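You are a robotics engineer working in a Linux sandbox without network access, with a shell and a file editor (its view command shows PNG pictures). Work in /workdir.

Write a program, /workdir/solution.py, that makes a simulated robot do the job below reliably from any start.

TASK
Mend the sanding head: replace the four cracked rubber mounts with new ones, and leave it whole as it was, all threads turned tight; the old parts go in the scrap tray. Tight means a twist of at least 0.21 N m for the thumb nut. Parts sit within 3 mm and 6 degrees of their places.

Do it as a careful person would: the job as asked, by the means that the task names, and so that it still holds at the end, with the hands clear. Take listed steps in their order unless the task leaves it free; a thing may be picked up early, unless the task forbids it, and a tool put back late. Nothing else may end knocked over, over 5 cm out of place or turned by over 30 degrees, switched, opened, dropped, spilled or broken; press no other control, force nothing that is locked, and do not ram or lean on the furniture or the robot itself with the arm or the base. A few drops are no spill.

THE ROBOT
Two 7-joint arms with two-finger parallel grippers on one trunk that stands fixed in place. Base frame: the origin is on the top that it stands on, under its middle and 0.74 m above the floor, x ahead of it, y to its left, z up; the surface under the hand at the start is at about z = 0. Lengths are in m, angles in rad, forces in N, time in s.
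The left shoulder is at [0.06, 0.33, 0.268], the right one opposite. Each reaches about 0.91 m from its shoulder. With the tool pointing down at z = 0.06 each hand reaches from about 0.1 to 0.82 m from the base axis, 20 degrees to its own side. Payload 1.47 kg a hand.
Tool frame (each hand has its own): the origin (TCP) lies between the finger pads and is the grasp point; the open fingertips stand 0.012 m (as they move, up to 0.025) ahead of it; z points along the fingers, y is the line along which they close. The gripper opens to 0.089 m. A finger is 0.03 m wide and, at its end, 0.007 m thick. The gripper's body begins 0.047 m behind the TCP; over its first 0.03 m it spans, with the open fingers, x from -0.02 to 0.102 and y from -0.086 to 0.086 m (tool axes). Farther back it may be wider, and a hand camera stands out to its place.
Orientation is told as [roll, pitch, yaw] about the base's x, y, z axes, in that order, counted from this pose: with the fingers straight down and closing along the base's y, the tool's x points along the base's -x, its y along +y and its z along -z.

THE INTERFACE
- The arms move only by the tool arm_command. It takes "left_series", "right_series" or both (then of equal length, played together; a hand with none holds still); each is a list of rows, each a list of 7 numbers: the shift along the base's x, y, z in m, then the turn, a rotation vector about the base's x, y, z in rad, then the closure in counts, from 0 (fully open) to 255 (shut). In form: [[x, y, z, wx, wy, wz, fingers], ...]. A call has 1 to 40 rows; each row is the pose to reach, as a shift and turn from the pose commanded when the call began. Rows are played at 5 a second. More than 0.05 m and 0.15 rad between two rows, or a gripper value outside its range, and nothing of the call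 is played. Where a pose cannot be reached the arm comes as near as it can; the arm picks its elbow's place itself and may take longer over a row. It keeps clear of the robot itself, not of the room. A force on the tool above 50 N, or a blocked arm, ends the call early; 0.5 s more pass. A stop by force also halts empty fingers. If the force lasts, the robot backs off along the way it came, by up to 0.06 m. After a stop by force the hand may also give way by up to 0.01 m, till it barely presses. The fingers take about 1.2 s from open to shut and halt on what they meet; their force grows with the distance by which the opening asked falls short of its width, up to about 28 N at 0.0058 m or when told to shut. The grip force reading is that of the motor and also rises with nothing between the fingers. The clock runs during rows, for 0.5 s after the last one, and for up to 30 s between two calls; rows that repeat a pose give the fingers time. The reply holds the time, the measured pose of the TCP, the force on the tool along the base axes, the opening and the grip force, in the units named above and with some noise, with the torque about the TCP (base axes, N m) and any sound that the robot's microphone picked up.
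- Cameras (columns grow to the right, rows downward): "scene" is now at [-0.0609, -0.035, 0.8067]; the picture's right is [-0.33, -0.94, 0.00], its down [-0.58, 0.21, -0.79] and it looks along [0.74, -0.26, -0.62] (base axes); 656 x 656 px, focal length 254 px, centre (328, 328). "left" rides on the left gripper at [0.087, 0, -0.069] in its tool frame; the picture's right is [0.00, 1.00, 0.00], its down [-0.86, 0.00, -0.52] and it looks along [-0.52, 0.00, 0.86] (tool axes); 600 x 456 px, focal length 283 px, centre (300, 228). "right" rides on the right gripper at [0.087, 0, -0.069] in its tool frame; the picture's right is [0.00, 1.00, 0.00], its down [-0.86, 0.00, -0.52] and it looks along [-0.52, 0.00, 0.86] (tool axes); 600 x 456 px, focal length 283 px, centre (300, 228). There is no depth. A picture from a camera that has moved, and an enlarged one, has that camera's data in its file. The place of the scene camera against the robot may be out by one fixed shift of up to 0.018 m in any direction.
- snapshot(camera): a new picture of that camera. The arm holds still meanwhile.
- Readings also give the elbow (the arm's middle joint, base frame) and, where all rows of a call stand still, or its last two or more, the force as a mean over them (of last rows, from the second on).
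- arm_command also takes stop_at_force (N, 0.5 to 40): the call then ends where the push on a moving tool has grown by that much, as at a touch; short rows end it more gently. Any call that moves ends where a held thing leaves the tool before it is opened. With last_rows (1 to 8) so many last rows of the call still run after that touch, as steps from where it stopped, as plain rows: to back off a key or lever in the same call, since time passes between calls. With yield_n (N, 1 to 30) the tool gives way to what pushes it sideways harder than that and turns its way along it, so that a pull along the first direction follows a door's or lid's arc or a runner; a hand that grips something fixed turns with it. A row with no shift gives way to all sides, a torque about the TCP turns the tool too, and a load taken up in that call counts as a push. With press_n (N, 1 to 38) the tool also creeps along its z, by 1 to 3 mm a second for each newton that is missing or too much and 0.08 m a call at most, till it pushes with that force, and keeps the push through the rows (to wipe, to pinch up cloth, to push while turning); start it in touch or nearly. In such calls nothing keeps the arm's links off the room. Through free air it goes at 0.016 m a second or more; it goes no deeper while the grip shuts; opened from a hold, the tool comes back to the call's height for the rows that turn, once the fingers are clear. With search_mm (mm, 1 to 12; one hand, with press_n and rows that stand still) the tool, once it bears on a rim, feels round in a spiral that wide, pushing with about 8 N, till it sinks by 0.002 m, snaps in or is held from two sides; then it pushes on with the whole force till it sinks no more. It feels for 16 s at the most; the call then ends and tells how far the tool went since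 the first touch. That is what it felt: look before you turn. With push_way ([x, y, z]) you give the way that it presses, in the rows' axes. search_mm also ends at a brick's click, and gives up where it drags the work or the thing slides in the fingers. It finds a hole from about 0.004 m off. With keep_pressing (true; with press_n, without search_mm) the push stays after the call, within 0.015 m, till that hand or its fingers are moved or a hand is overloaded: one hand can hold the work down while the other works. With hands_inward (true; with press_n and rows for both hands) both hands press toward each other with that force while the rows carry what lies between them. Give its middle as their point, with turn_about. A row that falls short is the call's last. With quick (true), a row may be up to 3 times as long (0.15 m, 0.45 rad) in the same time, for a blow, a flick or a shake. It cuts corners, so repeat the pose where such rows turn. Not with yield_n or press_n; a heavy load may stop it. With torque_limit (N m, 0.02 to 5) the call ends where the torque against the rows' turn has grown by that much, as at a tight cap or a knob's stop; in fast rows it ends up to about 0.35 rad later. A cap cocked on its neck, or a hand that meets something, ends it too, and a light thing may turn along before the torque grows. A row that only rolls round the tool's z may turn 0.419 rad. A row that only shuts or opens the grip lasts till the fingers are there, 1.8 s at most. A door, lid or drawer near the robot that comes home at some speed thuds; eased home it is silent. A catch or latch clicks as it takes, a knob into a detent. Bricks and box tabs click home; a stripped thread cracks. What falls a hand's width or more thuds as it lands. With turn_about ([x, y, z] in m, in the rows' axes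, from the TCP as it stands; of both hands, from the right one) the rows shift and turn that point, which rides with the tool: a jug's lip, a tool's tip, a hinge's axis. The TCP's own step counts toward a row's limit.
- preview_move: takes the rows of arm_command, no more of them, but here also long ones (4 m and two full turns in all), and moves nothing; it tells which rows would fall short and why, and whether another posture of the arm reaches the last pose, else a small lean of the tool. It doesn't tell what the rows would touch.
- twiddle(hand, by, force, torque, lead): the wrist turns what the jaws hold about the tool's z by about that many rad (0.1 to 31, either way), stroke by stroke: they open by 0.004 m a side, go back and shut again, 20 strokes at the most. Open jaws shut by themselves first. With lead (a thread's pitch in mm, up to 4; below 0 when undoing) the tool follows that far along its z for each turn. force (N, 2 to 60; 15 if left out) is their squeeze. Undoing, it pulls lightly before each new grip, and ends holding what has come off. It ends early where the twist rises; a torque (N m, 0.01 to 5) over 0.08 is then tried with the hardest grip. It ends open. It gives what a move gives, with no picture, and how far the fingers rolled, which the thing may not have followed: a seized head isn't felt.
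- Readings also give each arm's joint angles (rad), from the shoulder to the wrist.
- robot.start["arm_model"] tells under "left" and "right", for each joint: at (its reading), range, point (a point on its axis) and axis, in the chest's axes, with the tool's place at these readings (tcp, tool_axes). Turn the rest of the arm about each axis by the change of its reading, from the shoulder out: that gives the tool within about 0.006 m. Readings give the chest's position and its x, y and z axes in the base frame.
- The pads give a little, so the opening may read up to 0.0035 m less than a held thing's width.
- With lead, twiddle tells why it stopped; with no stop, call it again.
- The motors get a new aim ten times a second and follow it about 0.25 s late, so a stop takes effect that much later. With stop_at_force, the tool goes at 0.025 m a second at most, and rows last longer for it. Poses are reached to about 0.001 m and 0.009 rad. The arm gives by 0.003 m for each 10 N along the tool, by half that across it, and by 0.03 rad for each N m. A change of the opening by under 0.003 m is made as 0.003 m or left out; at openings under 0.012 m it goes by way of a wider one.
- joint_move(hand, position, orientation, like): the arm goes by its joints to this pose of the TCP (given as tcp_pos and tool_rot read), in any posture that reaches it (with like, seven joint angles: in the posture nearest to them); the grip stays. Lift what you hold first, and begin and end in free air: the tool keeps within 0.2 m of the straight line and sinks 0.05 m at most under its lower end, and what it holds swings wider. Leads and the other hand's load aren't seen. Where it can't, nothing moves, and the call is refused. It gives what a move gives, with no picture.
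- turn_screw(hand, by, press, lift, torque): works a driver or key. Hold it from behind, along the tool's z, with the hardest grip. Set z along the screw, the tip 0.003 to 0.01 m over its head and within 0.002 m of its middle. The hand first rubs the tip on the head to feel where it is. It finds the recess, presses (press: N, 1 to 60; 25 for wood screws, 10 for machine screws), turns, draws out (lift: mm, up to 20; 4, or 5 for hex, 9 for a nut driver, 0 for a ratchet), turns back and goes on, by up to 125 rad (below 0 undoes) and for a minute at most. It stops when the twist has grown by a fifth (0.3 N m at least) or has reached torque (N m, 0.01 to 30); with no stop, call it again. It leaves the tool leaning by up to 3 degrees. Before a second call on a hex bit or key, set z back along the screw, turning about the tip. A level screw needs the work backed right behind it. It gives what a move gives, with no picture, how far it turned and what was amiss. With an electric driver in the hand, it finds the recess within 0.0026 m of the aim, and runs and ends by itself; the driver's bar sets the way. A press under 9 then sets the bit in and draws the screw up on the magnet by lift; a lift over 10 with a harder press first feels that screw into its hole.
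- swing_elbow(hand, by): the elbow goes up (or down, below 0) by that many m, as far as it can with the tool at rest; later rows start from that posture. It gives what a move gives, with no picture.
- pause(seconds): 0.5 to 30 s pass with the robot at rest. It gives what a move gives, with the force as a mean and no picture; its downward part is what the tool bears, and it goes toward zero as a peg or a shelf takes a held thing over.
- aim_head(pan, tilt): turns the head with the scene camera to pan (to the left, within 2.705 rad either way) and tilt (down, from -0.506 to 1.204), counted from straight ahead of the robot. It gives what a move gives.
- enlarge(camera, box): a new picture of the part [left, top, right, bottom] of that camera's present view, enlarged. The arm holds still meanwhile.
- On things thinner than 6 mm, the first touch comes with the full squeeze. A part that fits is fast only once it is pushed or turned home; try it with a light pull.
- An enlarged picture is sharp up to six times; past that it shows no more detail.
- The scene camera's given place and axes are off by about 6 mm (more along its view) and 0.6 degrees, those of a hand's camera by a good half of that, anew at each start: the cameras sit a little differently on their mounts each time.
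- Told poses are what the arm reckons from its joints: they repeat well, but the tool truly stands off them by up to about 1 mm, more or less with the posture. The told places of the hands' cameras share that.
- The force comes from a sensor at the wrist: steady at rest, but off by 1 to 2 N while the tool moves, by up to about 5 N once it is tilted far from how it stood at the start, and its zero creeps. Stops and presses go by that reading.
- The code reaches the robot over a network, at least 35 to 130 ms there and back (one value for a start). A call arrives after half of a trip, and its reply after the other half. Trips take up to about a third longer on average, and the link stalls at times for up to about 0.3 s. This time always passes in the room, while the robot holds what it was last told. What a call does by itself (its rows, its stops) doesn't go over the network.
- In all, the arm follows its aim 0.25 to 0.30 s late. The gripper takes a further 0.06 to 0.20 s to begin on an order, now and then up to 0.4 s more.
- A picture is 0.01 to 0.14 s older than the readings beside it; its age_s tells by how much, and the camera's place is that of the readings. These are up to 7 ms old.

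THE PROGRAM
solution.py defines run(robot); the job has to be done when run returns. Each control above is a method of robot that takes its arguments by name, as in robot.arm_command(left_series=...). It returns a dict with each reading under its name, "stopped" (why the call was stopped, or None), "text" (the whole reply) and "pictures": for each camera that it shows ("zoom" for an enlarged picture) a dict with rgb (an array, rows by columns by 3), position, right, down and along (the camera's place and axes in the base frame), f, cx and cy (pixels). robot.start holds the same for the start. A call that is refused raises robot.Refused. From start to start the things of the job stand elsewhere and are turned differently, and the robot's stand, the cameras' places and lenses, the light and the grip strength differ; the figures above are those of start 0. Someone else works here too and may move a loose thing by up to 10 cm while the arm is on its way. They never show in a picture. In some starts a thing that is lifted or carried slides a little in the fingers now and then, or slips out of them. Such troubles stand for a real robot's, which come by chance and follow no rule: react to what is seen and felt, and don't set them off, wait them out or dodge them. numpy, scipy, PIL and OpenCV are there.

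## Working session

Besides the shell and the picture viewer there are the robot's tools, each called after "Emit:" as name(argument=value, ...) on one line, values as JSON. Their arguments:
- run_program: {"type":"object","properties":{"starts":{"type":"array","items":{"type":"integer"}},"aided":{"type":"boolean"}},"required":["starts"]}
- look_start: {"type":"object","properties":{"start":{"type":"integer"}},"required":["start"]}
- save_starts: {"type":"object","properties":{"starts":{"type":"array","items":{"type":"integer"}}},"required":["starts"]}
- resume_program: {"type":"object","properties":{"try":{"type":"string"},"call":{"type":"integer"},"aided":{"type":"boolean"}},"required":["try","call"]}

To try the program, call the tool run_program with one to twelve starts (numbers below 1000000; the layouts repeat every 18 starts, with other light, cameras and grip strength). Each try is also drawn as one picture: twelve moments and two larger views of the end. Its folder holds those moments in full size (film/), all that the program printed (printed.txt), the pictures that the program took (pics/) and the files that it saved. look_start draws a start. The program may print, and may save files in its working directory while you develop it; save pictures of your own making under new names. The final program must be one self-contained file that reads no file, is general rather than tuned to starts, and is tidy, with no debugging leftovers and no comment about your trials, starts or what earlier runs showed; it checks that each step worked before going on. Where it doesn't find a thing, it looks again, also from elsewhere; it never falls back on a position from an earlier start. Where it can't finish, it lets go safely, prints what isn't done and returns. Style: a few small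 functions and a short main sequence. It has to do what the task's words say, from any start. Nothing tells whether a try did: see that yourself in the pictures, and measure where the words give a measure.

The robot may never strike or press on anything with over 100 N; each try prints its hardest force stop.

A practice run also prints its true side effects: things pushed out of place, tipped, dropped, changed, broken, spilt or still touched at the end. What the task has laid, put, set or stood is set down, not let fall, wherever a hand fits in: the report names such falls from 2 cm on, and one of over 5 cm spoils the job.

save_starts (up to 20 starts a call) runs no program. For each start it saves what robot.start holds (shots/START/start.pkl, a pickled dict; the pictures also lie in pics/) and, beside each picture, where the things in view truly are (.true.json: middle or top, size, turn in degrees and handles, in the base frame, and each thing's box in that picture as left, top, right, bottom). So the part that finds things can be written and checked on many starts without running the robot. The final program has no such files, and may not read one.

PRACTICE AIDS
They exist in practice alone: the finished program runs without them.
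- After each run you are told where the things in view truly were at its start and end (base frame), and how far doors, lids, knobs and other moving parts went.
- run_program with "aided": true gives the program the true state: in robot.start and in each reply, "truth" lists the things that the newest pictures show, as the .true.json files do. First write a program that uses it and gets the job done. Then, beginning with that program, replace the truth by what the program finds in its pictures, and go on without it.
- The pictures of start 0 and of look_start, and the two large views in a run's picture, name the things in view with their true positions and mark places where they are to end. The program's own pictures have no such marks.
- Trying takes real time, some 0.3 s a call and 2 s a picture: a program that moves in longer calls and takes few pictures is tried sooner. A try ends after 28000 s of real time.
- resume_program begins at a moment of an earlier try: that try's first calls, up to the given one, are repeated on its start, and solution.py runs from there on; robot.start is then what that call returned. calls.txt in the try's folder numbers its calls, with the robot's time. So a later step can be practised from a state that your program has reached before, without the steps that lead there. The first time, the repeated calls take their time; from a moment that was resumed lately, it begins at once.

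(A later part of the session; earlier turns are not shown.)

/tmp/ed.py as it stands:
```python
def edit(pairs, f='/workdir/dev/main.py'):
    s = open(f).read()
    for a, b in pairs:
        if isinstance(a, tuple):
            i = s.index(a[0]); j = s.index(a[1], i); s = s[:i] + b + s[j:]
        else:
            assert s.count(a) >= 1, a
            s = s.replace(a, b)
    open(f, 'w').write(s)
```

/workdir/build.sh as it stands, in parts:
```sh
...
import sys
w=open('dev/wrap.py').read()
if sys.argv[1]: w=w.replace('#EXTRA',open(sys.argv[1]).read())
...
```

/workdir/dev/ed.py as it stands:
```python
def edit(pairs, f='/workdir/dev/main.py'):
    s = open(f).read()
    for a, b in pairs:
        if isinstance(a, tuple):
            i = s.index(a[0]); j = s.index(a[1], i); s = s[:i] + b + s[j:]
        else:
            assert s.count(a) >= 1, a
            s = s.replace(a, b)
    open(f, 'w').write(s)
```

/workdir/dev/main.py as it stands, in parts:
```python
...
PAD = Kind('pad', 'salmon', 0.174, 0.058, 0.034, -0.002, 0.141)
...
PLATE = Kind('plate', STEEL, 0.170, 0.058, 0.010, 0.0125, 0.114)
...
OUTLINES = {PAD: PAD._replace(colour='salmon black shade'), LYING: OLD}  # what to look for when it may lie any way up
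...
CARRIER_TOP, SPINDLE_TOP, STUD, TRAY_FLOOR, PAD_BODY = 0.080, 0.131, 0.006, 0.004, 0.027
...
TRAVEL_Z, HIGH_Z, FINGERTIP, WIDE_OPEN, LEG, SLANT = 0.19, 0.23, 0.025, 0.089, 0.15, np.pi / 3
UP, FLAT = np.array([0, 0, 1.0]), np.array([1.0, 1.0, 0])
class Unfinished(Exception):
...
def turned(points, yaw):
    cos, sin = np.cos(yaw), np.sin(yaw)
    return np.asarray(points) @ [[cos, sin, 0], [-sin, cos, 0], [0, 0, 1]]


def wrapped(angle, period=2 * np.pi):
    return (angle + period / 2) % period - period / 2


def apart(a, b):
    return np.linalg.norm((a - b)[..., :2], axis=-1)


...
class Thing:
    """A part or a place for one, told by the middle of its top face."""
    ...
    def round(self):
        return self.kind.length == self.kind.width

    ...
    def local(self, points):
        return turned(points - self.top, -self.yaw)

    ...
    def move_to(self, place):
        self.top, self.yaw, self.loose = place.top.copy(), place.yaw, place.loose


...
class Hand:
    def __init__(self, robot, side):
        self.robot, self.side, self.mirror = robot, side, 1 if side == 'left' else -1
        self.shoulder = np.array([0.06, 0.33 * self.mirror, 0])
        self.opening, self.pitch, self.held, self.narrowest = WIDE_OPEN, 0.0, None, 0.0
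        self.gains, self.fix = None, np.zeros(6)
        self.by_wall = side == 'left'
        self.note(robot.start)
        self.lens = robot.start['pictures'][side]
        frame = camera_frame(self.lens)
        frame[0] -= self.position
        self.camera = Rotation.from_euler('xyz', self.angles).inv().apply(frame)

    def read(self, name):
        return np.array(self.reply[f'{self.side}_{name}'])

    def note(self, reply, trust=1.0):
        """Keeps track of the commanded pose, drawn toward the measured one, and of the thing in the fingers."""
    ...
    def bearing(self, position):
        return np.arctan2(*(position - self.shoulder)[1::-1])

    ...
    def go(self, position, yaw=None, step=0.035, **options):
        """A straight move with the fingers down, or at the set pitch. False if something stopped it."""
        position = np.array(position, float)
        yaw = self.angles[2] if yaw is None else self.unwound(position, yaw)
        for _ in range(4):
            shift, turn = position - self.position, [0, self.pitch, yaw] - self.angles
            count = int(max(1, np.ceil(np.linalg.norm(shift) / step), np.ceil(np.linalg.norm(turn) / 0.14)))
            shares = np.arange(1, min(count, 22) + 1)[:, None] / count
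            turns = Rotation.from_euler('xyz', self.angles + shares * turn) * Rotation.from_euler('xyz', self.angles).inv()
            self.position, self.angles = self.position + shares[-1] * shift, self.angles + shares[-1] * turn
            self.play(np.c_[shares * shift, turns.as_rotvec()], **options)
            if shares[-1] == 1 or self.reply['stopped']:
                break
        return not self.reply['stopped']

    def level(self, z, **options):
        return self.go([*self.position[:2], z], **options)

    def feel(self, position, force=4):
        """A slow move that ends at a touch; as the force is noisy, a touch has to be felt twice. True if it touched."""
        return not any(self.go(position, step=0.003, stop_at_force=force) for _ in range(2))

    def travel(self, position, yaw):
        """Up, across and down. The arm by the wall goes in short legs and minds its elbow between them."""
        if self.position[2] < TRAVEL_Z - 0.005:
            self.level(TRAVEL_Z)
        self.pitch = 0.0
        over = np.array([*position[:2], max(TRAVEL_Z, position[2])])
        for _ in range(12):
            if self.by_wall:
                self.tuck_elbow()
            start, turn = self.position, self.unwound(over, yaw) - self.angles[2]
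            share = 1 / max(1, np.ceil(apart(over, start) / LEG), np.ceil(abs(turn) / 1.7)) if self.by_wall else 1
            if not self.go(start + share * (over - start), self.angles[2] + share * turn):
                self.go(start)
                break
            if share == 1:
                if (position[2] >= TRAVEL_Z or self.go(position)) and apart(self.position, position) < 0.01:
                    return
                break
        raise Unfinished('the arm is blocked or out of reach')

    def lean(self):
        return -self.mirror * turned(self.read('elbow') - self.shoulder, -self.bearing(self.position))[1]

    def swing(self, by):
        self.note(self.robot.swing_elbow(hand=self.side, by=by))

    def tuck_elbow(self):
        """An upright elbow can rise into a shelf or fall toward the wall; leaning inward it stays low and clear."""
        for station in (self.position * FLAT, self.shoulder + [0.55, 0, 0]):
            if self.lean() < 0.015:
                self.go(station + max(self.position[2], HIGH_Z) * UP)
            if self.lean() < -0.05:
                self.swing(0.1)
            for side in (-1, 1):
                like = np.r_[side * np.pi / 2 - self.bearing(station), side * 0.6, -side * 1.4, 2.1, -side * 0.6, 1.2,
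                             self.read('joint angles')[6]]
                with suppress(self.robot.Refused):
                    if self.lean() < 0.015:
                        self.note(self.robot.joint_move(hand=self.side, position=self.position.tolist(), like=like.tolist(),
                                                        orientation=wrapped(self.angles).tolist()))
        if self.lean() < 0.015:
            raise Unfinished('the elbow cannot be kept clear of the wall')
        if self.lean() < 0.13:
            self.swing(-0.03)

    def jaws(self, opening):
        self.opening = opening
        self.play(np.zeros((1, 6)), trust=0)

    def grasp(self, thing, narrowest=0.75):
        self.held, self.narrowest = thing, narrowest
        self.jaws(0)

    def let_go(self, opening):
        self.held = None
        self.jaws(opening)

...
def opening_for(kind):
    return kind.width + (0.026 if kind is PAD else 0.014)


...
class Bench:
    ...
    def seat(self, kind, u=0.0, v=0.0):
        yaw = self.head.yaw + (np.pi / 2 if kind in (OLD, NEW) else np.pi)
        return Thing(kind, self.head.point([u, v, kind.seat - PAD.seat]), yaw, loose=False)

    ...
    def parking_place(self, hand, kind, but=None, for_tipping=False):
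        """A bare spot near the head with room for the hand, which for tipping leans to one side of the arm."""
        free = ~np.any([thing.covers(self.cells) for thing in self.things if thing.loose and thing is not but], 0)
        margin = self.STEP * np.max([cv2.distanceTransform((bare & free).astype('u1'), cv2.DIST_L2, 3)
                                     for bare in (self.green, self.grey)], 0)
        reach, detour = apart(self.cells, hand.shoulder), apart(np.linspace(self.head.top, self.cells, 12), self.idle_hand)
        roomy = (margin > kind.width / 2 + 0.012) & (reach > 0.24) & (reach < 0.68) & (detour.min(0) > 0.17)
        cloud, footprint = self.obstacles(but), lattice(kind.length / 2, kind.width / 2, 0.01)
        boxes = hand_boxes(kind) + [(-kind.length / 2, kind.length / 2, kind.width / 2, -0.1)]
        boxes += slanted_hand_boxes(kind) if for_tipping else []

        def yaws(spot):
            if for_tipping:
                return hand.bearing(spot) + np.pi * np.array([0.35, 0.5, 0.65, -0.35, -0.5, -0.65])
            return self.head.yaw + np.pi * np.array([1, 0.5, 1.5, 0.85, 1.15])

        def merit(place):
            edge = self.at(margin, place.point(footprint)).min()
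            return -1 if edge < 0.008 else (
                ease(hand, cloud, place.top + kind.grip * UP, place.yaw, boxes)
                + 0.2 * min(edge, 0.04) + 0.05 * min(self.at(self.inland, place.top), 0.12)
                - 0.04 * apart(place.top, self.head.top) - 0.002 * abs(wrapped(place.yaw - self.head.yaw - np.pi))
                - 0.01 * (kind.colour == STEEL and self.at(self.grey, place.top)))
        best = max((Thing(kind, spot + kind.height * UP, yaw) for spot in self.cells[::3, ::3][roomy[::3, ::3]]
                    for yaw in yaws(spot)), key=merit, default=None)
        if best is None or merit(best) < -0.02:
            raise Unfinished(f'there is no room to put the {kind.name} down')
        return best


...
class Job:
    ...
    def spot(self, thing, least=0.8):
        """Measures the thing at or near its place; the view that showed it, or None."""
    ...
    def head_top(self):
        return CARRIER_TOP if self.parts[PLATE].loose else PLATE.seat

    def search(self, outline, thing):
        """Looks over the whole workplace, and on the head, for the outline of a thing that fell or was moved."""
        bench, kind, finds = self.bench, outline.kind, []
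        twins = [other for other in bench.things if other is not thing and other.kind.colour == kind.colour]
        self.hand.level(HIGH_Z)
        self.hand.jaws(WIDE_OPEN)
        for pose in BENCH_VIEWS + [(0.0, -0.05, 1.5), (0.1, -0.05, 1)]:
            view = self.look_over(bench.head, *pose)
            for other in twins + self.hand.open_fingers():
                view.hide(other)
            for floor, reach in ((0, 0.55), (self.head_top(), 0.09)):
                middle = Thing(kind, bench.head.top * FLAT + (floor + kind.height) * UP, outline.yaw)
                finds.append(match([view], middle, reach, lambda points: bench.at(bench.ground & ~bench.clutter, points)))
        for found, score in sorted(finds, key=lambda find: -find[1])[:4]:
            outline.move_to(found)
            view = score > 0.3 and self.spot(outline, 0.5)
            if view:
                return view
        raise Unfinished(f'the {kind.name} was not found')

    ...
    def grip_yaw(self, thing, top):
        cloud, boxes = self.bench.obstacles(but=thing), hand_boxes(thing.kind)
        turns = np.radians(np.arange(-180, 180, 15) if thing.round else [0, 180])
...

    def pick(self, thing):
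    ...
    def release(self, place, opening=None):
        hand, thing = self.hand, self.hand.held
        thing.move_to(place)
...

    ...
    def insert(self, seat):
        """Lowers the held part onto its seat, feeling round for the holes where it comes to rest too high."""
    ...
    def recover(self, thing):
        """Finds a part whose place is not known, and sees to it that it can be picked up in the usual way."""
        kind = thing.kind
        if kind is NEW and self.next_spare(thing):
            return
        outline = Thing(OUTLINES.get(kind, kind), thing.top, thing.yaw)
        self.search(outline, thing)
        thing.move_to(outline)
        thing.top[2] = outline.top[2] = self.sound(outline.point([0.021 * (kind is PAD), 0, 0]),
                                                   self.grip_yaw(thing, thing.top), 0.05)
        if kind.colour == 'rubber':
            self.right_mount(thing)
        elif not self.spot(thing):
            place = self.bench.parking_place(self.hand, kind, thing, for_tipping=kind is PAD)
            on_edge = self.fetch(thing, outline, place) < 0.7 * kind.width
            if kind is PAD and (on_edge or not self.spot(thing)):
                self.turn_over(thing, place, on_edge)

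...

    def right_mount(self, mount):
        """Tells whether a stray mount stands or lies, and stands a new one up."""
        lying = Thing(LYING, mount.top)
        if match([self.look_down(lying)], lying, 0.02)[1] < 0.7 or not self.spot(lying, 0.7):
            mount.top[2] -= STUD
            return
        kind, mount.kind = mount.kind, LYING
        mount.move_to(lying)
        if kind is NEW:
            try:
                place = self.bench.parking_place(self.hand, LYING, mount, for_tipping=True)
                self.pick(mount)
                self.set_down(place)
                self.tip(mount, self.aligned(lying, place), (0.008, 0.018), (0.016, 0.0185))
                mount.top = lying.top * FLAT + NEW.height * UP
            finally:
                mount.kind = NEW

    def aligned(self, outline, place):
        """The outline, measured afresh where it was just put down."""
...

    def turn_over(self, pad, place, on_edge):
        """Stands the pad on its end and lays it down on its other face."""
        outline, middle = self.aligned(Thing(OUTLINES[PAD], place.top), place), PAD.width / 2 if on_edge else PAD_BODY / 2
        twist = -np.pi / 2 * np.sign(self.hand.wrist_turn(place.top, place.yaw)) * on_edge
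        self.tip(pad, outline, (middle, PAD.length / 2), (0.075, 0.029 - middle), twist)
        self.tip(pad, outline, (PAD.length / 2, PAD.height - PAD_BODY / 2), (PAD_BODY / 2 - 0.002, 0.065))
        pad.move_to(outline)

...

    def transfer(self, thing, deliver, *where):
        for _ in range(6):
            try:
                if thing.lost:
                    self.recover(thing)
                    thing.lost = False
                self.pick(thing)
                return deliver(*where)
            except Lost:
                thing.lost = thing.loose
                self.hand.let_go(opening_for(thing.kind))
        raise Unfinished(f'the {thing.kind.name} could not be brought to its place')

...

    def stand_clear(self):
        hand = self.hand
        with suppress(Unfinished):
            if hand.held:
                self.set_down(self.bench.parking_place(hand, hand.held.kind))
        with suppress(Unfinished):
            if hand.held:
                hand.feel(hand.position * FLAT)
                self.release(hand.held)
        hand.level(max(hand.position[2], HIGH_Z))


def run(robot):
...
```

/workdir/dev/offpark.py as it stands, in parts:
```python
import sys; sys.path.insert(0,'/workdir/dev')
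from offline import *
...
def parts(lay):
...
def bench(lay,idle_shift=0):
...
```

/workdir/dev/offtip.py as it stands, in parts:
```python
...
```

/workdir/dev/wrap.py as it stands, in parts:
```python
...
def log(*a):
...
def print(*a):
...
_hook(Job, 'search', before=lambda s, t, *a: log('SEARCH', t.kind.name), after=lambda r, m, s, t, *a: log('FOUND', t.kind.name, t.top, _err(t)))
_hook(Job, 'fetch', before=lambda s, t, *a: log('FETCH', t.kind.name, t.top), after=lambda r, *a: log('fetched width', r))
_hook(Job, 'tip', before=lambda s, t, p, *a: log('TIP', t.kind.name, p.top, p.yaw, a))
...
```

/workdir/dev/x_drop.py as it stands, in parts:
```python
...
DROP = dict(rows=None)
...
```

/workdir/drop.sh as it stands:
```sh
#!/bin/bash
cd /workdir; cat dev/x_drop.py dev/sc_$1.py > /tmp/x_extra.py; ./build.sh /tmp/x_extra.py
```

```bash
cd /workdir; cat /tmp/tw.py; python3 /tmp/tw.py 021; python3 /tmp/tw.py 022; grep -E '^  [0-9]+ (arm|swing|joint)' runs/022_start15/log.txt | head -42 | sed -E 's/F=\[[^]]*\] w=[0-9.]*//' | cut -c1-200
```

```text
import re,sys,glob,numpy as np
sys.path.insert(0,'/workdir')
from fk import fk,uvz
for d in sorted(glob.glob('runs/'+sys.argv[1]+'*')):
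    left=int(d.split('start')[1])%18 not in (0,4,5,8,11,13,16,17); side='left' if left else 'right'; m_=1 if left else -1
    out=[];prev=None
    for l in open(d+'/log.txt'):
        m=re.search(r'q=\[([^\]]*)\]',l)
        if not m: continue
        q=np.array(m.group(1).split(),float); P,A,c=fk(side,q); sh=np.array([.06,.33*m_,0])
        dd=P[7]-sh; b=np.arctan2(dd[1],dd[0]); e=P[3]-sh; lean=-m_*(-np.sin(b)*e[0]+np.cos(b)*e[1])
        w=l.split()
        if w[1] in('twiddle','joint_m','swing_e'): out.append(f"{w[0]}{w[1][0]}:{prev:.2f}>{lean:.2f}" if prev is not None else w[0]+w[1][0])
        prev=lean
    print(d[5:],side,' '.join(out))
021_start21 left 4s:0.07>0.14 8s:0.07>0.14 19s:0.12>0.17 27s:0.10>0.13 62s:0.10>0.12 79s:0.12>0.15 83s:0.10>0.12 97s:0.12>0.18 120s:0.11>0.17 146t:0.01>0.00 155t:0.00>0.00 164t:-0.00>-0.00 169j:-0.00>0.12 170s:0.12>0.17 180s:0.07>0.15 188s:0.03>0.13 190s:0.13>0.16 198s:0.13>0.14 271s:0.12>0.15 464s:0.08>0.15 470t:0.01>0.00 474t:0.00>0.00 478t:0.00>0.00 488j:-0.00>0.10 489s:0.10>0.16
021_start30 left 3s:0.05>0.13 5s:0.07>0.14 9s:0.07>0.14 20s:0.12>0.17 28s:0.11>0.13 76t:0.03>0.21 85t:0.01>0.00 94t:0.00>0.00 99j:0.01>0.12 100s:0.12>0.17 102s:0.12>0.17 111s:0.12>0.17 134s:0.13>0.18 149s:0.10>0.15 180s:0.10>0.13 304s:0.12>0.17 311s:0.10>0.15 400s:0.12>0.14 420t:0.27>0.00 424t:0.00>0.00 434j:-0.00>0.11 435s:0.11>0.17
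021_start31 right 55t:-0.00>-0.00 64t:0.00>-0.00 73t:0.00>-0.00 389t:0.01>0.00 393t:-0.00>0.00 397t:-0.00>-0.00
021_start33 left 4s:0.12>0.16 8s:0.09>0.15 23s:0.00>0.14 27s:0.11>0.13 66s:0.08>0.15 68s:0.09>0.15 74t:-0.00>0.00 83t:0.00>0.00 92t:0.00>-0.00 97j:-0.00>0.12 98s:0.12>0.17 108s:0.11>0.17 116s:0.10>0.15 143s:0.08>0.15 151s:0.09>0.15 156s:0.13>0.13 197s:0.12>0.12 205s:0.11>0.10 405t:0.20>-0.00 409t:0.00>-0.00 413t:-0.00>0.00 423j:-0.00>0.10 424s:0.10>0.16 440s:0.08>0.15 442s:0.09>0.15
021_start34 right 52t:-0.01>-0.00 61t:0.00>0.00 70t:0.00>0.00 347t:0.03>0.21 351t:0.03>0.06
021_start38 left 3s:0.04>0.12 5s:0.07>0.14 9s:0.08>0.14 20s:0.12>0.17 28s:0.11>0.13 70t:0.24>0.23 79t:0.01>0.00 88t:0.00>0.00 93j:0.01>0.12 94s:0.12>0.17 106s:0.10>0.15 114s:0.08>0.15 139s:0.13>0.16 148s:0.12>0.17 152s:0.12>0.15 211s:0.13>0.16 306s:0.13>0.18 398t:0.20>0.00 402t:0.00>0.00 412j:-0.00>0.11 413s:0.11>0.17
021_start43 left 3s:0.03>0.12 5s:0.06>0.14 9s:0.07>0.14 20s:0.13>0.18 28s:0.10>0.13 71t:0.23>0.23 80t:0.01>0.00 89t:0.00>0.00 94j:0.00>0.12 95s:0.12>0.17 107s:0.10>0.15 115s:0.08>0.15 124s:0.11>0.13 160s:0.11>0.14 284s:0.13>0.17 400t:0.20>0.00 404t:0.00>0.00 414j:-0.00>0.10 415s:0.10>0.16
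021_start44 right 55t:-0.01>-0.01 64t:0.01>-0.01 73t:0.01>-0.00 362t:0.01>0.02 366t:0.00>0.01
022_start0 right 
022_start1 left 4s:0.11>0.16 8s:0.09>0.15 19s:0.11>0.17 27s:0.10>0.13 63s:0.12>0.14
022_start15 left 3s:0.06>0.14 5s:0.07>0.14 9s:0.08>0.14 17s:0.12>0.17 21s:0.11>0.17 29s:0.10>0.13
022_start3 left 3s:0.09>0.15 5s:0.08>0.15 9s:0.08>0.14 20s:0.10>0.16 25s:-0.01>0.17 29s:0.11>0.13
022_start4 right 
022_start8 right 
  1 arm_com t=1.1 p=[0.3816 0.4706 0.3051] r=[0.    0.002 0.   ]  q=[-1.2  -0.56  0.62  2.23  0.32  1.4   2.42]  
  2 arm_com t=2.3 p=[0.4758 0.437  0.3053] r=[0.    0.002 0.   ]  q=[-1.25 -0.28  0.88  1.99  0.22  1.34  2.7 ]  
  3 swing_e t=3.5 p=[0.4758 0.4368 0.305 ] r=[0. 0. 0.]  q=[-1.66 -0.54  1.13  1.98  0.49  1.43  2.48] {'by': -0.03} 
  4 arm_com t=6.3 p=[0.4755 0.4369 0.3027] r=[ 0.     0.    -1.447]  q=[-1.33 -0.31  0.94  2.    0.26  1.34  1.22]  
  5 swing_e t=7.5 p=[0.4755 0.4369 0.3026] r=[ 0.     0.    -1.445]  q=[-1.67 -0.55  1.13  1.98  0.5   1.43  1.02] {'by': -0.03} 
  6 arm_com t=10.3 p=[0.4757 0.4371 0.3003] r=[ 0.002 -0.002 -2.894]  q=[-1.36 -0.33  0.97  2.    0.28  1.34 -0.24]  
  9 swing_e t=12.6 p=[0.4756 0.437  0.3005] r=[ 0.    -0.002 -2.89 ]  q=[-1.68 -0.56  1.14  1.98  0.51  1.43 -0.43] {'by': -0.03} 
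  10 arm_com t=14.8 p=[0.4816 0.4351 0.2525] r=[ 0.    -0.002 -1.833]  q=[-1.85 -0.8   1.24  2.06  0.75  1.45  0.46]  
  11 arm_com t=17.0 p=[0.4878 0.4322 0.2057] r=[-0.002  0.007 -0.785]  q=[-1.88 -0.82  1.35  2.12  0.81  1.35  1.5 ]  
  14 arm_com t=21.1 p=[0.488  0.4327 0.2057] r=[ 0.002 -0.003 -2.358]  q=[-1.72 -0.43  1.35  2.16  0.47  1.13  0.18]  
  17 swing_e t=23.4 p=[0.4881 0.4326 0.2058] r=[ 0.004 -0.002 -2.358]  q=[-1.82 -0.65  1.36  2.14  0.68  1.24  0.02] {'by': -0.03} 
  18 arm_com t=26.4 p=[0.4592 0.4038 0.2058] r=[-0.007  0.003  2.355]  q=[-1.36 -0.43  1.08  2.3   0.43  1.09 -1.32]  
  21 swing_e t=28.6 p=[0.4592 0.4042 0.2059] r=[-0.007  0.003  2.356]  q=[-1.57 -0.65  1.2   2.27  0.64  1.21 -1.49] {'by': -0.03} 
  22 arm_com t=29.8 p=[0.5234 0.4681 0.2063] r=[ 0.005 -0.002  2.354]  q=[-2.1  -0.52  1.62  1.99  0.56  1.19 -1.49]  
  25 arm_com t=33.4 p=[ 0.4955 -0.1916  0.4128] r=[0.002 0.002 0.002]  q=[ 0.55 -0.03 -0.24  1.54 -0.    1.63 -2.83]  
  26 arm_com t=35.0 p=[0.6545 0.4349 0.2706] r=[ 0.002 -0.004  2.354]  q=[-2.6  -0.75  1.97  1.26  0.68  1.54 -1.32]  
  29 swing_e t=37.2 p=[0.6545 0.4349 0.271 ] r=[ 0.002 -0.002  2.354]  q=[-2.54 -0.93  1.69  1.24  0.93  1.67 -1.43] {'by': -0.03} 
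  30 arm_com t=38.8 p=[0.5483 0.3442 0.2712] r=[-0.002  0.     2.356]  q=[-1.9  -0.88  1.36  1.81  0.85  1.58 -1.43]  
  31 arm_com t=40.4 p=[0.4419 0.2511 0.2714] r=[-0.002  0.002  2.356]  q=[-1.39 -1.06  1.06  2.14  0.87  1.67 -1.34]  
  34 arm_com t=44.6 p=[0.3854 0.2793 0.2709] r=[ 0.004  0.003 -2.348]  q=[-1.51 -1.41  0.88  2.28  0.96  1.95 -0.03]  
  37 arm_com t=47.3 p=[0.4892 0.3417 0.244 ] r=[ 0.   0.  -1.8]  q=[-1.89 -1.36  1.08  2.04  1.15  1.9   0.43]  
  38 arm_com t=48.7 p=[0.5912 0.404  0.2161] r=[-0.002 -0.003 -1.249]  q=[-2.27 -1.35  1.25  1.68  1.31  1.86  1.01]  
  39 arm_com t=50.1 p=[0.6937 0.4668 0.1902] r=[ 0.     0.    -0.698]  q=[-2.7  -1.33  1.42  1.12  1.42  1.81  1.72]  
  42 arm_com t=52.6 p=[0.6165 0.389  0.1898] r=[ 0.003  0.003 -1.101]  q=[-2.28 -1.39  1.3   1.63  1.37  1.82  1.22]  
  43 arm_com t=54.0 p=[0.5392 0.3094 0.1901] r=[ 0.004  0.003 -1.513]  q=[-1.91 -1.43  1.22  1.96  1.3   1.83  0.84]  
  44 arm_com t=55.5 p=[0.4625 0.2307 0.1904] r=[ 0.005  0.002 -1.916]  q=[-1.57 -1.49  1.14  2.19  1.25  1.86  0.55]  
  47 arm_com t=57.4 p=[0.4519 0.2228 0.1902] r=[ 0.001 -0.002 -1.976]  q=[-1.52 -1.49  1.14  2.21  1.24  1.86  0.51]  
  50 arm_com t=60.1 p=[0.4682 0.3286 0.19  ] r=[-0.003 -0.007 -2.166]  q=[-1.75 -1.39  1.18  2.2   1.18  1.78  0.08]  
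  51 arm_com t=61.5 p=[0.4846 0.4347 0.19  ] r=[ 0.001  0.    -2.353]  q=[-2.03 -1.28  1.25  2.12  1.16  1.69 -0.29]  
  52 arm_com t=62.5 p=[0.4848 0.4348 0.1901] r=[ 0.001  0.    -2.353]  q=[-2.03 -1.28  1.25  2.12  1.16  1.68 -0.29]  
  53 arm_com t=63.3 p=[0.485  0.4353 0.1762] r=[ 0.     0.    -2.353]  q=[-2.03 -1.29  1.27  2.14  1.18  1.66 -0.29]  
  54 arm_com t=66.5 p=[0.4848 0.4349 0.139 ] r=[ 0.     0.    -2.353]  q=[-2.02 -1.33  1.35  2.19  1.25  1.61 -0.3 ] {'stop_at_force': 6} 
  55 arm_com t=68.7 p=[0.4847 0.4351 0.1391] r=[ 0.     0.    -2.353]  q=[-2.02 -1.33  1.35  2.19  1.25  1.61 -0.3 ]  
  56 arm_com t=70.7 p=[0.4844 0.435  0.1509] r=[ 0.     0.    -2.353]  q=[-2.02 -1.32  1.33  2.17  1.22  1.62 -0.3 ]  ['heard: pop']
  57 arm_com t=71.9 p=[0.4844 0.435  0.1509] r=[ 0.     0.    -2.353]  q=[-2.02 -1.32  1.33  2.17  1.22  1.62 -0.3 ]  
  58 arm_com t=72.9 p=[0.4842 0.4347 0.19  ] r=[ 0.     0.002 -2.353]  q=[-2.03 -1.28  1.25  2.12  1.16  1.68 -0.29]  
  59 arm_com t=73.8 p=[0.4842 0.4349 0.1897] r=[ 0.    0.   -2.36]  q=[-2.03 -1.28  1.25  2.12  1.15  1.68 -0.3 ]  
  60 arm_com t=74.6 p=[0.4842 0.4348 0.1896] r=[ 0.     0.    -2.361]  q=[-2.03 -1.28  1.25  2.12  1.15  1.68 -0.3 ]  
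  61 arm_com t=75.4 p=[0.4844 0.4351 0.1757] r=[ 0.     0.    -2.361]  q=[-2.02 -1.29  1.28  2.14  1.18  1.66 -0.3 ]  
  62 arm_com t=78.6 p=[0.4849 0.435  0.1386] r=[-0.002  0.    -2.361]  q=[-2.02 -1.33  1.35  2.18  1.25  1.6  -0.31] {'stop_at_force': 6} 
  63 arm_com t=80.8 p=[0.4849 0.4351 0.1388] r=[-0.002  0.    -2.356]  q=[-2.02 -1.32  1.35  2.18  1.24  1.6  -0.31]  
  64 arm_com t=82.2 p=[0.4845 0.4351 0.1513] r=[ 0.     0.    -2.356]  q=[-2.02 -1.31  1.33  2.17  1.22  1.61 -0.3 ]  
```

```bash
cd /workdir; python3 - <<'P'
import sys; sys.path.insert(0,'dev')
from ed import edit
edit([
("self.opening, self.pitch, self.held, self.narrowest = WIDE_OPEN, 0.0, None, 0.0","self.opening, self.tilt, self.held, self.narrowest = WIDE_OPEN, (0, 0), None, 0.0"),
("or at the set pitch.","or at the set roll and pitch."),
("[0, self.pitch, yaw] - self.angles","[*self.tilt, yaw] - self.angles"),
("        self.pitch = 0.0\n","        self.tilt = 0, 0\n"),
("""            if self.by_wall:
                self.tuck_elbow()
""","""            self.mind_elbow()
"""),
(("    def tuck_elbow(self):","    def jaws("),'''    def mind_elbow(self):
        """A low elbow meets the trunk; by the wall, an upright one can rise into a shelf or fall toward the wall."""
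        if self.by_wall and self.lean() < 0.015:
            self.turn_elbow_inward()
        if not 0.13 * self.by_wall <= abs(self.lean()) < 0.2:
            self.swing(float(np.clip(abs(self.lean()) - 0.165, -0.03, 0.1)))

    def turn_elbow_inward(self):
        for station in (self.position * FLAT, self.shoulder + [0.55, 0, 0]):
            self.go(station + max(self.position[2], HIGH_Z) * UP)
            if self.lean() < -0.05:
                self.swing(0.1)
            for side in (-1, 1):
                like = [side * np.pi / 2 - self.bearing(station), side * 0.6, -side * 1.4, 2.1, -side * 0.6, 1.2,
                        self.read('joint angles')[6]]
                with suppress(self.robot.Refused):
                    self.note(self.robot.joint_move(hand=self.side, position=self.position.tolist(),
                                                    orientation=wrapped(self.angles).tolist(), like=np.array(like).tolist()))
                if self.lean() >= 0.015:
                    return
        raise Unfinished('the elbow cannot be kept clear of the wall')

'''),
(("            place = self.bench.parking_place(self.hand, kind, thing, for_tipping=kind is PAD)","    def right_mount"),'''            self.fetch(thing, outline, self.bench.parking_place(self.hand, kind, thing))
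            if kind is PAD and not self.spot(thing):
                self.turn_over(thing, outline)

    def fetch(self, thing, outline, place):
        """Takes a part that lies askew and presses it down on a bare place, aslant if it stood on its edge."""
        hand = self.hand
        thing.move_to(outline)
        floor = self.head_top() if thing.top[2] > self.head_top() else 0
        hand.travel(thing.top * FLAT + HIGH_Z * UP, self.grip_yaw(thing, thing.top))
        hand.jaws(WIDE_OPEN if thing.kind in (PAD, PLATE) else 0.045)
        hand.feel(thing.top * FLAT + max(thing.top[2] + thing.kind.grip - 0.01, floor + FINGERTIP + 0.001) * UP, 6)
        hand.grasp(thing, 0.12)
        hand.level(HIGH_Z, step=0.015)
        hand.travel(place.top * FLAT + HIGH_Z * UP, place.yaw)
        hand.tilt = 0.6 * (hand.read('width') < 0.7 * thing.kind.width), 0
        hand.level(0.12)
        hand.feel(place.top * FLAT, 10)
        self.release(place, WIDE_OPEN)

'''),
(("    def turn_over(self","    def transfer("),'''    def turn_over(self, pad, outline):
        """Stands the pad on its end and lays it down on its other face."""
        place = self.bench.parking_place(self.hand, PAD, pad, for_tipping=True)
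        self.fetch(pad, self.aligned(outline, pad), place)
        self.tip(pad, self.aligned(outline, place), (PAD_BODY / 2, PAD.length / 2), (0.075, 0.0155))
        self.tip(pad, outline, (PAD.length / 2, PAD.height - PAD_BODY / 2), (PAD_BODY / 2 - 0.002, 0.065))
        pad.move_to(outline)

    def tip(self, thing, place, heights, grip):
        """Tips a thing back by a quarter turn about its middle, which is at the two heights before and after.
        The grip is told from that middle, ahead and up."""
        hand, over = self.hand, place.top * FLAT + HIGH_Z * UP
        hand.travel(over + turned([grip[0], 0, 0], place.yaw), place.yaw)
        hand.jaws(opening_for(thing.kind))
        hand.tilt = 0, SLANT
        hand.level(HIGH_Z)
        hand.level(heights[0] + grip[1] + 0.045)
        hand.feel(hand.position * FLAT + (heights[0] + grip[1]) * UP, 6)
        hand.grasp(thing)
        hand.level(HIGH_Z, step=0.02)
        hand.tilt = 0, SLANT - np.pi / 2
        hand.go(over - turned([grip[1], 0, 0], place.yaw))
        hand.level(heights[1] + grip[0] + 0.025)
        hand.feel(hand.position - 0.04 * UP, 3)
        hand.let_go(opening_for(thing.kind) + 0.005)
        hand.level(HIGH_Z, step=0.02)

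'''),
])
P
cat > /tmp/t.py <<'P'
import sys; sys.path.insert(0,'/workdir/dev')
from offpark import *
src=open('/workdir/dev/main.py').read().replace("if best is None or merit(best) < -0.02:","self.m = merit(best) if best else None\n        if best is None:")
exec(src,M.__dict__)
for lay in (0,4,5,8,11,13,16,17,1,2,3):
    b,hand,tr,bl=bench(lay); out=[]
    b.things=[t for t in b.things if t.kind is not M.PAD]
    p=b.parking_place(hand,M.PAD,None,True)
    print(lay,b.head.local(p.top)[:2],round(np.degrees(M.wrapped(p.yaw-b.head.yaw))),'r%.2f'%M.apart(p.top,hand.shoulder),'merit %.3f'%b.m,'idle',b.head.local(b.idle_hand)[:2],b.idle_hand[2],'base',b.head.local(np.zeros(3))[:2],'sh',b.head.local(hand.shoulder)[:2])
P
python3 /tmp/t.py
```

```text
0 [-0.37  0.06] 152 r0.32 merit -0.002 idle [-0.3   0.23] 0.2963 base [-0.65 -0.06] sh [-0.38 -0.26]
4 [-0.37  0.11] 179 r0.36 merit 0.039 idle [-0.26  0.31] 0.2961 base [-0.65 -0.06] sh [-0.38 -0.25]
5 [-0.36  0.03] 176 r0.29 merit -0.006 idle [-0.37  0.21] 0.3635 base [-0.65 -0.06] sh [-0.38 -0.25]
8 [-0.45  0.07] 157 r0.32 merit 0.031 idle [-0.34  0.23] 0.2964 base [-0.7  -0.06] sh [-0.42 -0.26]
11 [-0.36 -0.01] -32 r0.25 merit -0.046 idle [-0.33  0.17] 0.2964 base [-0.65 -0.07] sh [-0.37 -0.26]
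13 [-0.03  0.14] -10 r0.50 merit -0.108 idle [-0.3   0.19] 0.2966 base [-0.6  -0.06] sh [-0.33 -0.25]
16 [-0.36 -0.01] -157 r0.25 merit -0.039 idle [-0.33  0.16] 0.297 base [-0.65 -0.06] sh [-0.37 -0.26]
17 [-0.4   0.16] 157 r0.41 merit 0.036 idle [-0.26  0.3 ] 0.296 base [-0.65 -0.06] sh [-0.37 -0.26]
1 [-0.39 -0.13] 151 r0.35 merit 0.032 idle [-0.45 -0.45] 0.3719 base [-0.65  0.03] sh [-0.38  0.22]
2 [-0.38 -0.13] -155 r0.36 merit 0.034 idle [-0.45 -0.45] 0.41990000000000005 base [-0.65  0.03] sh [-0.37  0.23]
3 [-0.46 -0.16] -166 r0.40 merit 0.026 idle [-0.46 -0.45] 0.4154 base [-0.65  0.04] sh [-0.37  0.23]
```

```bash
cd /workdir; python3 - <<'P'
import sys; sys.path.insert(0,'dev')
from ed import edit
edit([
(("    return [(-end - 0.11, end + 0.1, 0.09, floor + 0.016)","\n\n\ndef ease"),'''    return [(0, end + 0.1, 0.09, floor + 0.02), (0, end + 0.16, 0.07, floor + 0.04), (0, end + 0.27, 0.09, floor + 0.09),
            (-end - 0.12, 0, 0.07, floor + (0.052 if kind is PAD else 0.016))]'''),
("TRAVEL_Z, HIGH_Z, FINGERTIP, WIDE_OPEN, LEG, SLANT = 0.19, 0.23, 0.025, 0.089, 0.15, np.pi / 3","TRAVEL_Z, HIGH_Z, FINGERTIP, WIDE_OPEN, LEG = 0.19, 0.23, 0.025, 0.089, 0.15"),
("(0.075, 0.0155))","(0.075, 0.0155), 1.0)"),
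("(PAD_BODY / 2 - 0.002, 0.065))","(PAD_BODY / 2 - 0.002, 0.065), 1.4)"),
("(0.008, 0.018), (0.016, 0.0185))","(0.008, 0.018), (0.016, 0.0185), 1.05)"),
("def tip(self, thing, place, heights, grip):","def tip(self, thing, place, heights, grip, slant):"),
("The grip is told from that middle, ahead and up.","The grip is told from that middle, ahead and up; slant is the pitch of the hand as it takes hold."),
("SLANT","slant"),
])
P
python3 /tmp/t.py; python3 dev/offtip.py
```

```text
0 [-0.37  0.06] 152 r0.32 merit 0.038 idle [-0.3   0.23] 0.2963 base [-0.65 -0.06] sh [-0.38 -0.26]
4 [-0.37  0.11] 179 r0.36 merit 0.039 idle [-0.26  0.31] 0.2961 base [-0.65 -0.06] sh [-0.38 -0.25]
5 [-0.34  0.02] 173 r0.28 merit 0.034 idle [-0.37  0.21] 0.3635 base [-0.65 -0.06] sh [-0.38 -0.25]
8 [-0.37  0.05] 170 r0.31 merit 0.039 idle [-0.34  0.23] 0.2964 base [-0.7  -0.06] sh [-0.42 -0.26]
11 [-0.36 -0.01] -158 r0.25 merit 0.028 idle [-0.33  0.17] 0.2964 base [-0.65 -0.07] sh [-0.37 -0.26]
13 [-0.03  0.14] -10 r0.50 merit -0.107 idle [-0.3   0.19] 0.2966 base [-0.6  -0.06] sh [-0.33 -0.25]
16 [-0.34 -0.01] -161 r0.25 merit 0.026 idle [-0.33  0.16] 0.297 base [-0.65 -0.06] sh [-0.37 -0.26]
17 [-0.37  0.11] 179 r0.37 merit 0.039 idle [-0.26  0.3 ] 0.296 base [-0.65 -0.06] sh [-0.37 -0.26]
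1 [-0.37 -0.13] -179 r0.35 merit 0.036 idle [-0.45 -0.45] 0.3719 base [-0.65  0.03] sh [-0.38  0.22]
2 [-0.37 -0.13] -179 r0.36 merit 0.037 idle [-0.45 -0.45] 0.41990000000000005 base [-0.65  0.03] sh [-0.37  0.23]
3 [-0.37 -0.13] -180 r0.36 merit 0.037 idle [-0.46 -0.45] 0.4154 base [-0.65  0.04] sh [-0.37  0.23]
0 right pad [-0.37  0.06] 63 r0.32; lying mount [ 0.14 -0.16] -117 r0.52
1 left pad [-0.37 -0.13] -90 r0.35; lying mount [-0.55 -0.19] -117 r0.45
2 left pad [-0.37 -0.13] -90 r0.36; lying mount [-0.46 -0.13] -117 r0.37
3 left pad [-0.37 -0.13] -90 r0.36; lying mount [-0.55 -0.19] -117 r0.45
4 right pad [-0.37  0.11] 90 r0.36; lying mount [-0.37  0.05] 90 r0.30
5 right pad [-0.34  0.02] 90 r0.28; lying mount [-0.01 -0.21] -117 r0.37
6 left pad [-0.37 -0.13] -90 r0.35; lying mount [-0.55 -0.18] -117 r0.44
7 left pad [-0.37 -0.13] -90 r0.36; lying mount [-0.55 -0.18] -117 r0.44
8 right pad [-0.37  0.05] 90 r0.31; lying mount [-0.19 -0.19] 117 r0.24
9 left pad [-0.37 -0.13] -90 r0.36; lying mount [-0.54 -0.17] -117 r0.43
10 left pad [-0.37 -0.13] -90 r0.36; lying mount [-0.55 -0.19] -117 r0.45
11 right pad [-0.36 -0.01] 117 r0.25; lying mount [ 0.06 -0.21] -63 r0.44
12 left pad [-0.37 -0.13] -90 r0.36; lying mount [-0.55 -0.19] -117 r0.45
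13 right pad NONE; lying mount [ 0.11 -0.19] 63 r0.44
14 left pad [-0.37 -0.13] -90 r0.36; lying mount [-0.55 -0.19] -117 r0.45
15 left pad [-0.37 -0.13] -90 r0.36; lying mount [-0.51 -0.18] 90 r0.42
16 right pad [-0.34 -0.01] 117 r0.25; lying mount [-0.16 -0.15] -63 r0.24
17 right pad [-0.37  0.11] 90 r0.37; lying mount [-0.52  0.21] 90 r0.49
```

```bash
cd /workdir; python3 - <<'P'
import sys; sys.path.insert(0,'dev')
from ed import edit
edit([
("""        self.tilt = 0, 0
        over""","""        if any(self.tilt):
            self.tilt = 0, 0
            self.go(self.position)
        over"""),
("""            view = score > 0.3 and self.spot(outline, 0.5)
            if view:
                return view
""","""            with suppress(Unfinished):
                if score > 0.3 and (view := self.spot(outline, 0.5)):
                    return view
"""),
("""        hand.go(over - turned([grip[1], 0, 0], place.yaw))
""","""        if not hand.go(over - turned([grip[1], 0, 0], place.yaw)):
            raise Unfinished(f'the {thing.kind.name} cannot be turned over')
"""),
(("    def stand_clear(self):","\n\ndef run"),'''    def stand_clear(self):
        hand = self.hand
        with suppress(Unfinished):
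            if hand.held:
                place = self.bench.parking_place(hand, hand.held.kind, hand.held)
                hand.travel(place.top * FLAT + HIGH_Z * UP, place.yaw)
        with suppress(Lost):
            if hand.held:
                hand.feel(hand.position * FLAT)
                hand.let_go(opening_for(hand.held.kind))
        hand.level(max(hand.position[2], HIGH_Z))
'''),
])
edit([("after=lambda r, *a: log('fetched width', r))","after=lambda r, *a: log('fetched'))")],'dev/wrap.py')
P
cat > dev/sc_flip.py <<'P'
DROP['plan'] = lambda thing: None
def take_apart(s):
    random.seed(float(s.bench.head.top[0])); pad = s.parts[PAD]; h = s.hand
    s.pick(pad)
    place = s.bench.parking_place(h, PAD, pad, True)
    h.travel(place.top * FLAT + HIGH_Z * UP, place.yaw)
    side = np.sign(turned(place.top - h.shoulder, -place.yaw)[1])
    h.tilt = side * 1.25, 0
    h.go(h.position); h.level(0.095)
    log('DROP pad staged'); h.let_go(WIDE_OPEN); h.level(HIGH_Z)
    pad.lost = True
    s.transfer(pad, s.set_down, s.bench.parking_place(h, PAD, pad))
    log('DELIVERED'); log('DROP pad staged by turning over')
    s.turn_over(pad, Thing(OUTLINES[PAD], pad.top)); pad.lost = True
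    s.transfer(pad, s.insert, s.bench.seat(PAD)); log('DELIVERED')
Job.take_apart = take_apart
Job.scrap_old_mounts = Job.fit_new_mounts = Job.put_together = _nothing
P
./drop.sh flip
```

```text
(no output)
```

Emit:
run_program(starts=[1,5,11,15], aided=true)

```text
start 1: the program ran to its end; ended at 187 s after 140 calls; force stops 0; side effects: pressed on leaflet ledge with the arm or base; picture: runs/023_start1/film.png
truly, at the start (base frame, m): new rubber mount middle [0.467, 0.289, 0.028], turned 52.0 degrees; new rubber mount middle [0.432, 0.317, 0.028], turned 52.0 degrees; new rubber mount middle [0.396, 0.345, 0.028], turned 52.0 degrees; new rubber mount middle [0.361, 0.372, 0.028], turned 52.0 degrees; pad plate middle [0.484, 0.435, 0.109], turned 45.0 degrees; sanding pad middle [0.484, 0.435, 0.124], turned 45.0 degrees; cracked rubber mount middle [0.453, 0.378, 0.092], turned 45.0 degrees; cracked rubber mount middle [0.428, 0.404, 0.092], turned 45.0 degrees; cracked rubber mount middle [0.515, 0.492, 0.092], turned 45.0 degrees; scrap tray top [0.656, 0.525, 0.004], turned 38.0 degrees; leaflet middle [0.371, 0.578, 0.133], turned 46.0 degrees; leaflet middle [-0.006, 0.459, 0.811], turned 45.0 degrees
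truly, at the end (base frame, m): new rubber mount middle [0.396, 0.345, 0.028], turned 52.0 degrees; new rubber mount middle [0.361, 0.372, 0.028], turned 52.0 degrees; sanding pad middle [0.227, 0.193, 0.029], turned 26.0 degrees; scrap tray top [0.656, 0.525, 0.004], turned 38.0 degrees; spares block middle [0.402, 0.315, 0.008], turned 52.0 degrees; leaflet middle [0.382, 0.569, 0.133], turned 47.0 degrees
Stopped: the arm is blocked or out of reach. Not done: take apart,  nothing,  nothing,  nothing

start 5: the program ran to its end; ended at 122 s after 90 calls; force stops 0; side effects: none; picture: runs/023_start5/film.png
truly, at the start (base frame, m): new rubber mount middle [0.351, -0.393, 0.028], turned -40.0 degrees; new rubber mount middle [0.38, -0.359, 0.028], turned -40.0 degrees; new rubber mount middle [0.409, -0.325, 0.028], turned -40.0 degrees; new rubber mount middle [0.438, -0.291, 0.028], turned -40.0 degrees; pad plate middle [0.506, -0.414, 0.109], turned -45.0 degrees; sanding pad middle [0.506, -0.414, 0.124], turned -45.0 degrees; cracked rubber mount middle [0.449, -0.383, 0.092], turned -45.0 degrees; cracked rubber mount middle [0.474, -0.357, 0.092], turned -45.0 degrees; scrap tray top [0.617, -0.55, 0.004], turned -52.0 degrees; spares block middle [0.379, -0.329, 0.008], turned -40.0 degrees; leaflet middle [0.529, 0.077, 0.811], turned -45.0 degrees
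truly, at the end (base frame, m): new rubber mount middle [0.351, -0.393, 0.028], turned -40.0 degrees; new rubber mount middle [0.38, -0.359, 0.028], turned -40.0 degrees; new rubber mount middle [0.409, -0.325, 0.028], turned -40.0 degrees; new rubber mount middle [0.438, -0.291, 0.028], turned -40.0 degrees; pad plate middle [0.506, -0.414, 0.109], turned -45.0 degrees; thumb nut middle [0.506, -0.414, 0.126], turned -45.0 degrees; sanding pad middle [0.371, -0.065, 0.017], turned -99.0 degrees; cracked rubber mount middle [0.449, -0.383, 0.092], turned -45.0 degrees; cracked rubber mount middle [0.474, -0.357, 0.092], turned -45.0 degrees; cracked rubber mount middle [0.537, -0.47, 0.092], turned -45.0 degrees; cracked rubber mount middle [0.562, -0.445, 0.092], turned -45.0 degrees; scrap tray top [0.617, -0.55, 0.004], turned -52.0 degrees; spares block middle [0.379, -0.329, 0.008], turned -40.0 degrees; scrap tray middle [0.617, -0.55, 0.015], turned -52.0 degrees; leaflet middle [0.705, -0.258, 0.133], turned -47.0 degrees; walnut panel middle [0.696, -0.682, 0.047], turned -45.0 degrees
truly, parts that move: light switch rocker turns from -7 (shut) to 7 (open) degrees: 7 at the start, 7 to 7 on the way, 7 at the end
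Stopped: the pad was not found. Not done: take apart,  nothing,  nothing,  nothing

start 11: the program ran to its end; ended at 1223 s after 667 calls; force stops 0; side effects: none; picture: runs/023_start11/film.png
truly, at the start (base frame, m): new rubber mount middle [0.353, -0.331, 0.028], turned -45.0 degrees; new rubber mount middle [0.385, -0.299, 0.028], turned -45.0 degrees; new rubber mount middle [0.416, -0.267, 0.028], turned -45.0 degrees; new rubber mount middle [0.448, -0.236, 0.028], turned -45.0 degrees; pad plate middle [0.506, -0.414, 0.109], turned -45.0 degrees; sanding pad middle [0.506, -0.414, 0.124], turned -45.0 degrees; cracked rubber mount middle [0.449, -0.383, 0.092], turned -45.0 degrees; cracked rubber mount middle [0.474, -0.357, 0.092], turned -45.0 degrees; cracked rubber mount middle [0.537, -0.47, 0.092], turned -45.0 degrees; scrap tray top [0.593, -0.554, 0.004], turned 147.0 degrees; spares block middle [0.386, -0.269, 0.008], turned -45.0 degrees; leaflet middle [0.693, -0.246, 0.133], turned -46.0 degrees
truly, at the end (base frame, m): new rubber mount middle [0.353, -0.331, 0.028], turned -45.0 degrees; new rubber mount middle [0.385, -0.299, 0.028], turned -45.0 degrees; new rubber mount middle [0.417, -0.268, 0.028], turned -45.0 degrees; new rubber mount middle [0.449, -0.236, 0.028], turned -45.0 degrees; pad plate middle [0.506, -0.414, 0.109], turned -45.0 degrees; thumb nut middle [0.506, -0.414, 0.126], turned -45.0 degrees; sanding pad middle [0.246, -0.168, 0.017], turned 157.0 degrees; cracked rubber mount middle [0.449, -0.383, 0.092], turned -45.0 degrees; cracked rubber mount middle [0.474, -0.357, 0.092], turned -45.0 degrees; scrap tray top [0.593, -0.554, 0.004], turned 147.0 degrees; spares block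 middle [0.387, -0.269, 0.008], turned -45.0 degrees; leaflet middle [0.693, -0.246, 0.133], turned -46.0 degrees
Stopped: the pad could not be brought to its place. Not done: take apart,  nothing,  nothing,  nothing

start 15: the program ran to its end; ended at 173 s after 125 calls; force stops 0; side effects: pressed on leaflet ledge with the arm or base; picture: runs/023_start15/film.png
truly, at the start (base frame, m): new rubber mount middle [0.541, 0.259, 0.028], turned 67.0 degrees; new rubber mount middle [0.5, 0.276, 0.028], turned 67.0 degrees; new rubber mount middle [0.458, 0.294, 0.028], turned 67.0 degrees; new rubber mount middle [0.417, 0.311, 0.028], turned 67.0 degrees; pad plate middle [0.484, 0.435, 0.109], turned 45.0 degrees; sanding pad middle [0.484, 0.435, 0.124], turned 45.0 degrees; cracked rubber mount middle [0.453, 0.378, 0.092], turned 45.0 degrees; cracked rubber mount middle [0.428, 0.404, 0.092], turned 45.0 degrees; cracked rubber mount middle [0.515, 0.491, 0.092], turned 45.0 degrees; scrap tray top [0.667, 0.485, 0.004], turned -42.0 degrees; leaflet middle [0.369, 0.593, 0.133], turned 41.0 degrees; spares block middle [0.471, 0.266, 0.008], turned 67.0 degrees; scrap tray middle [0.667, 0.485, 0.015], turned -42.0 degrees
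truly, at the end (base frame, m): new rubber mount middle [0.541, 0.259, 0.028], turned 67.0 degrees; new rubber mount middle [0.5, 0.276, 0.028], turned 67.0 degrees; pad plate middle [0.484, 0.435, 0.109], turned 45.0 degrees; sanding pad middle [0.248, 0.133, 0.029], turned 69.0 degrees; spares block middle [0.471, 0.266, 0.008], turned 67.0 degrees
Stopped: the arm is blocked or out of reach. Not done: take apart,  nothing,  nothing,  nothing
```

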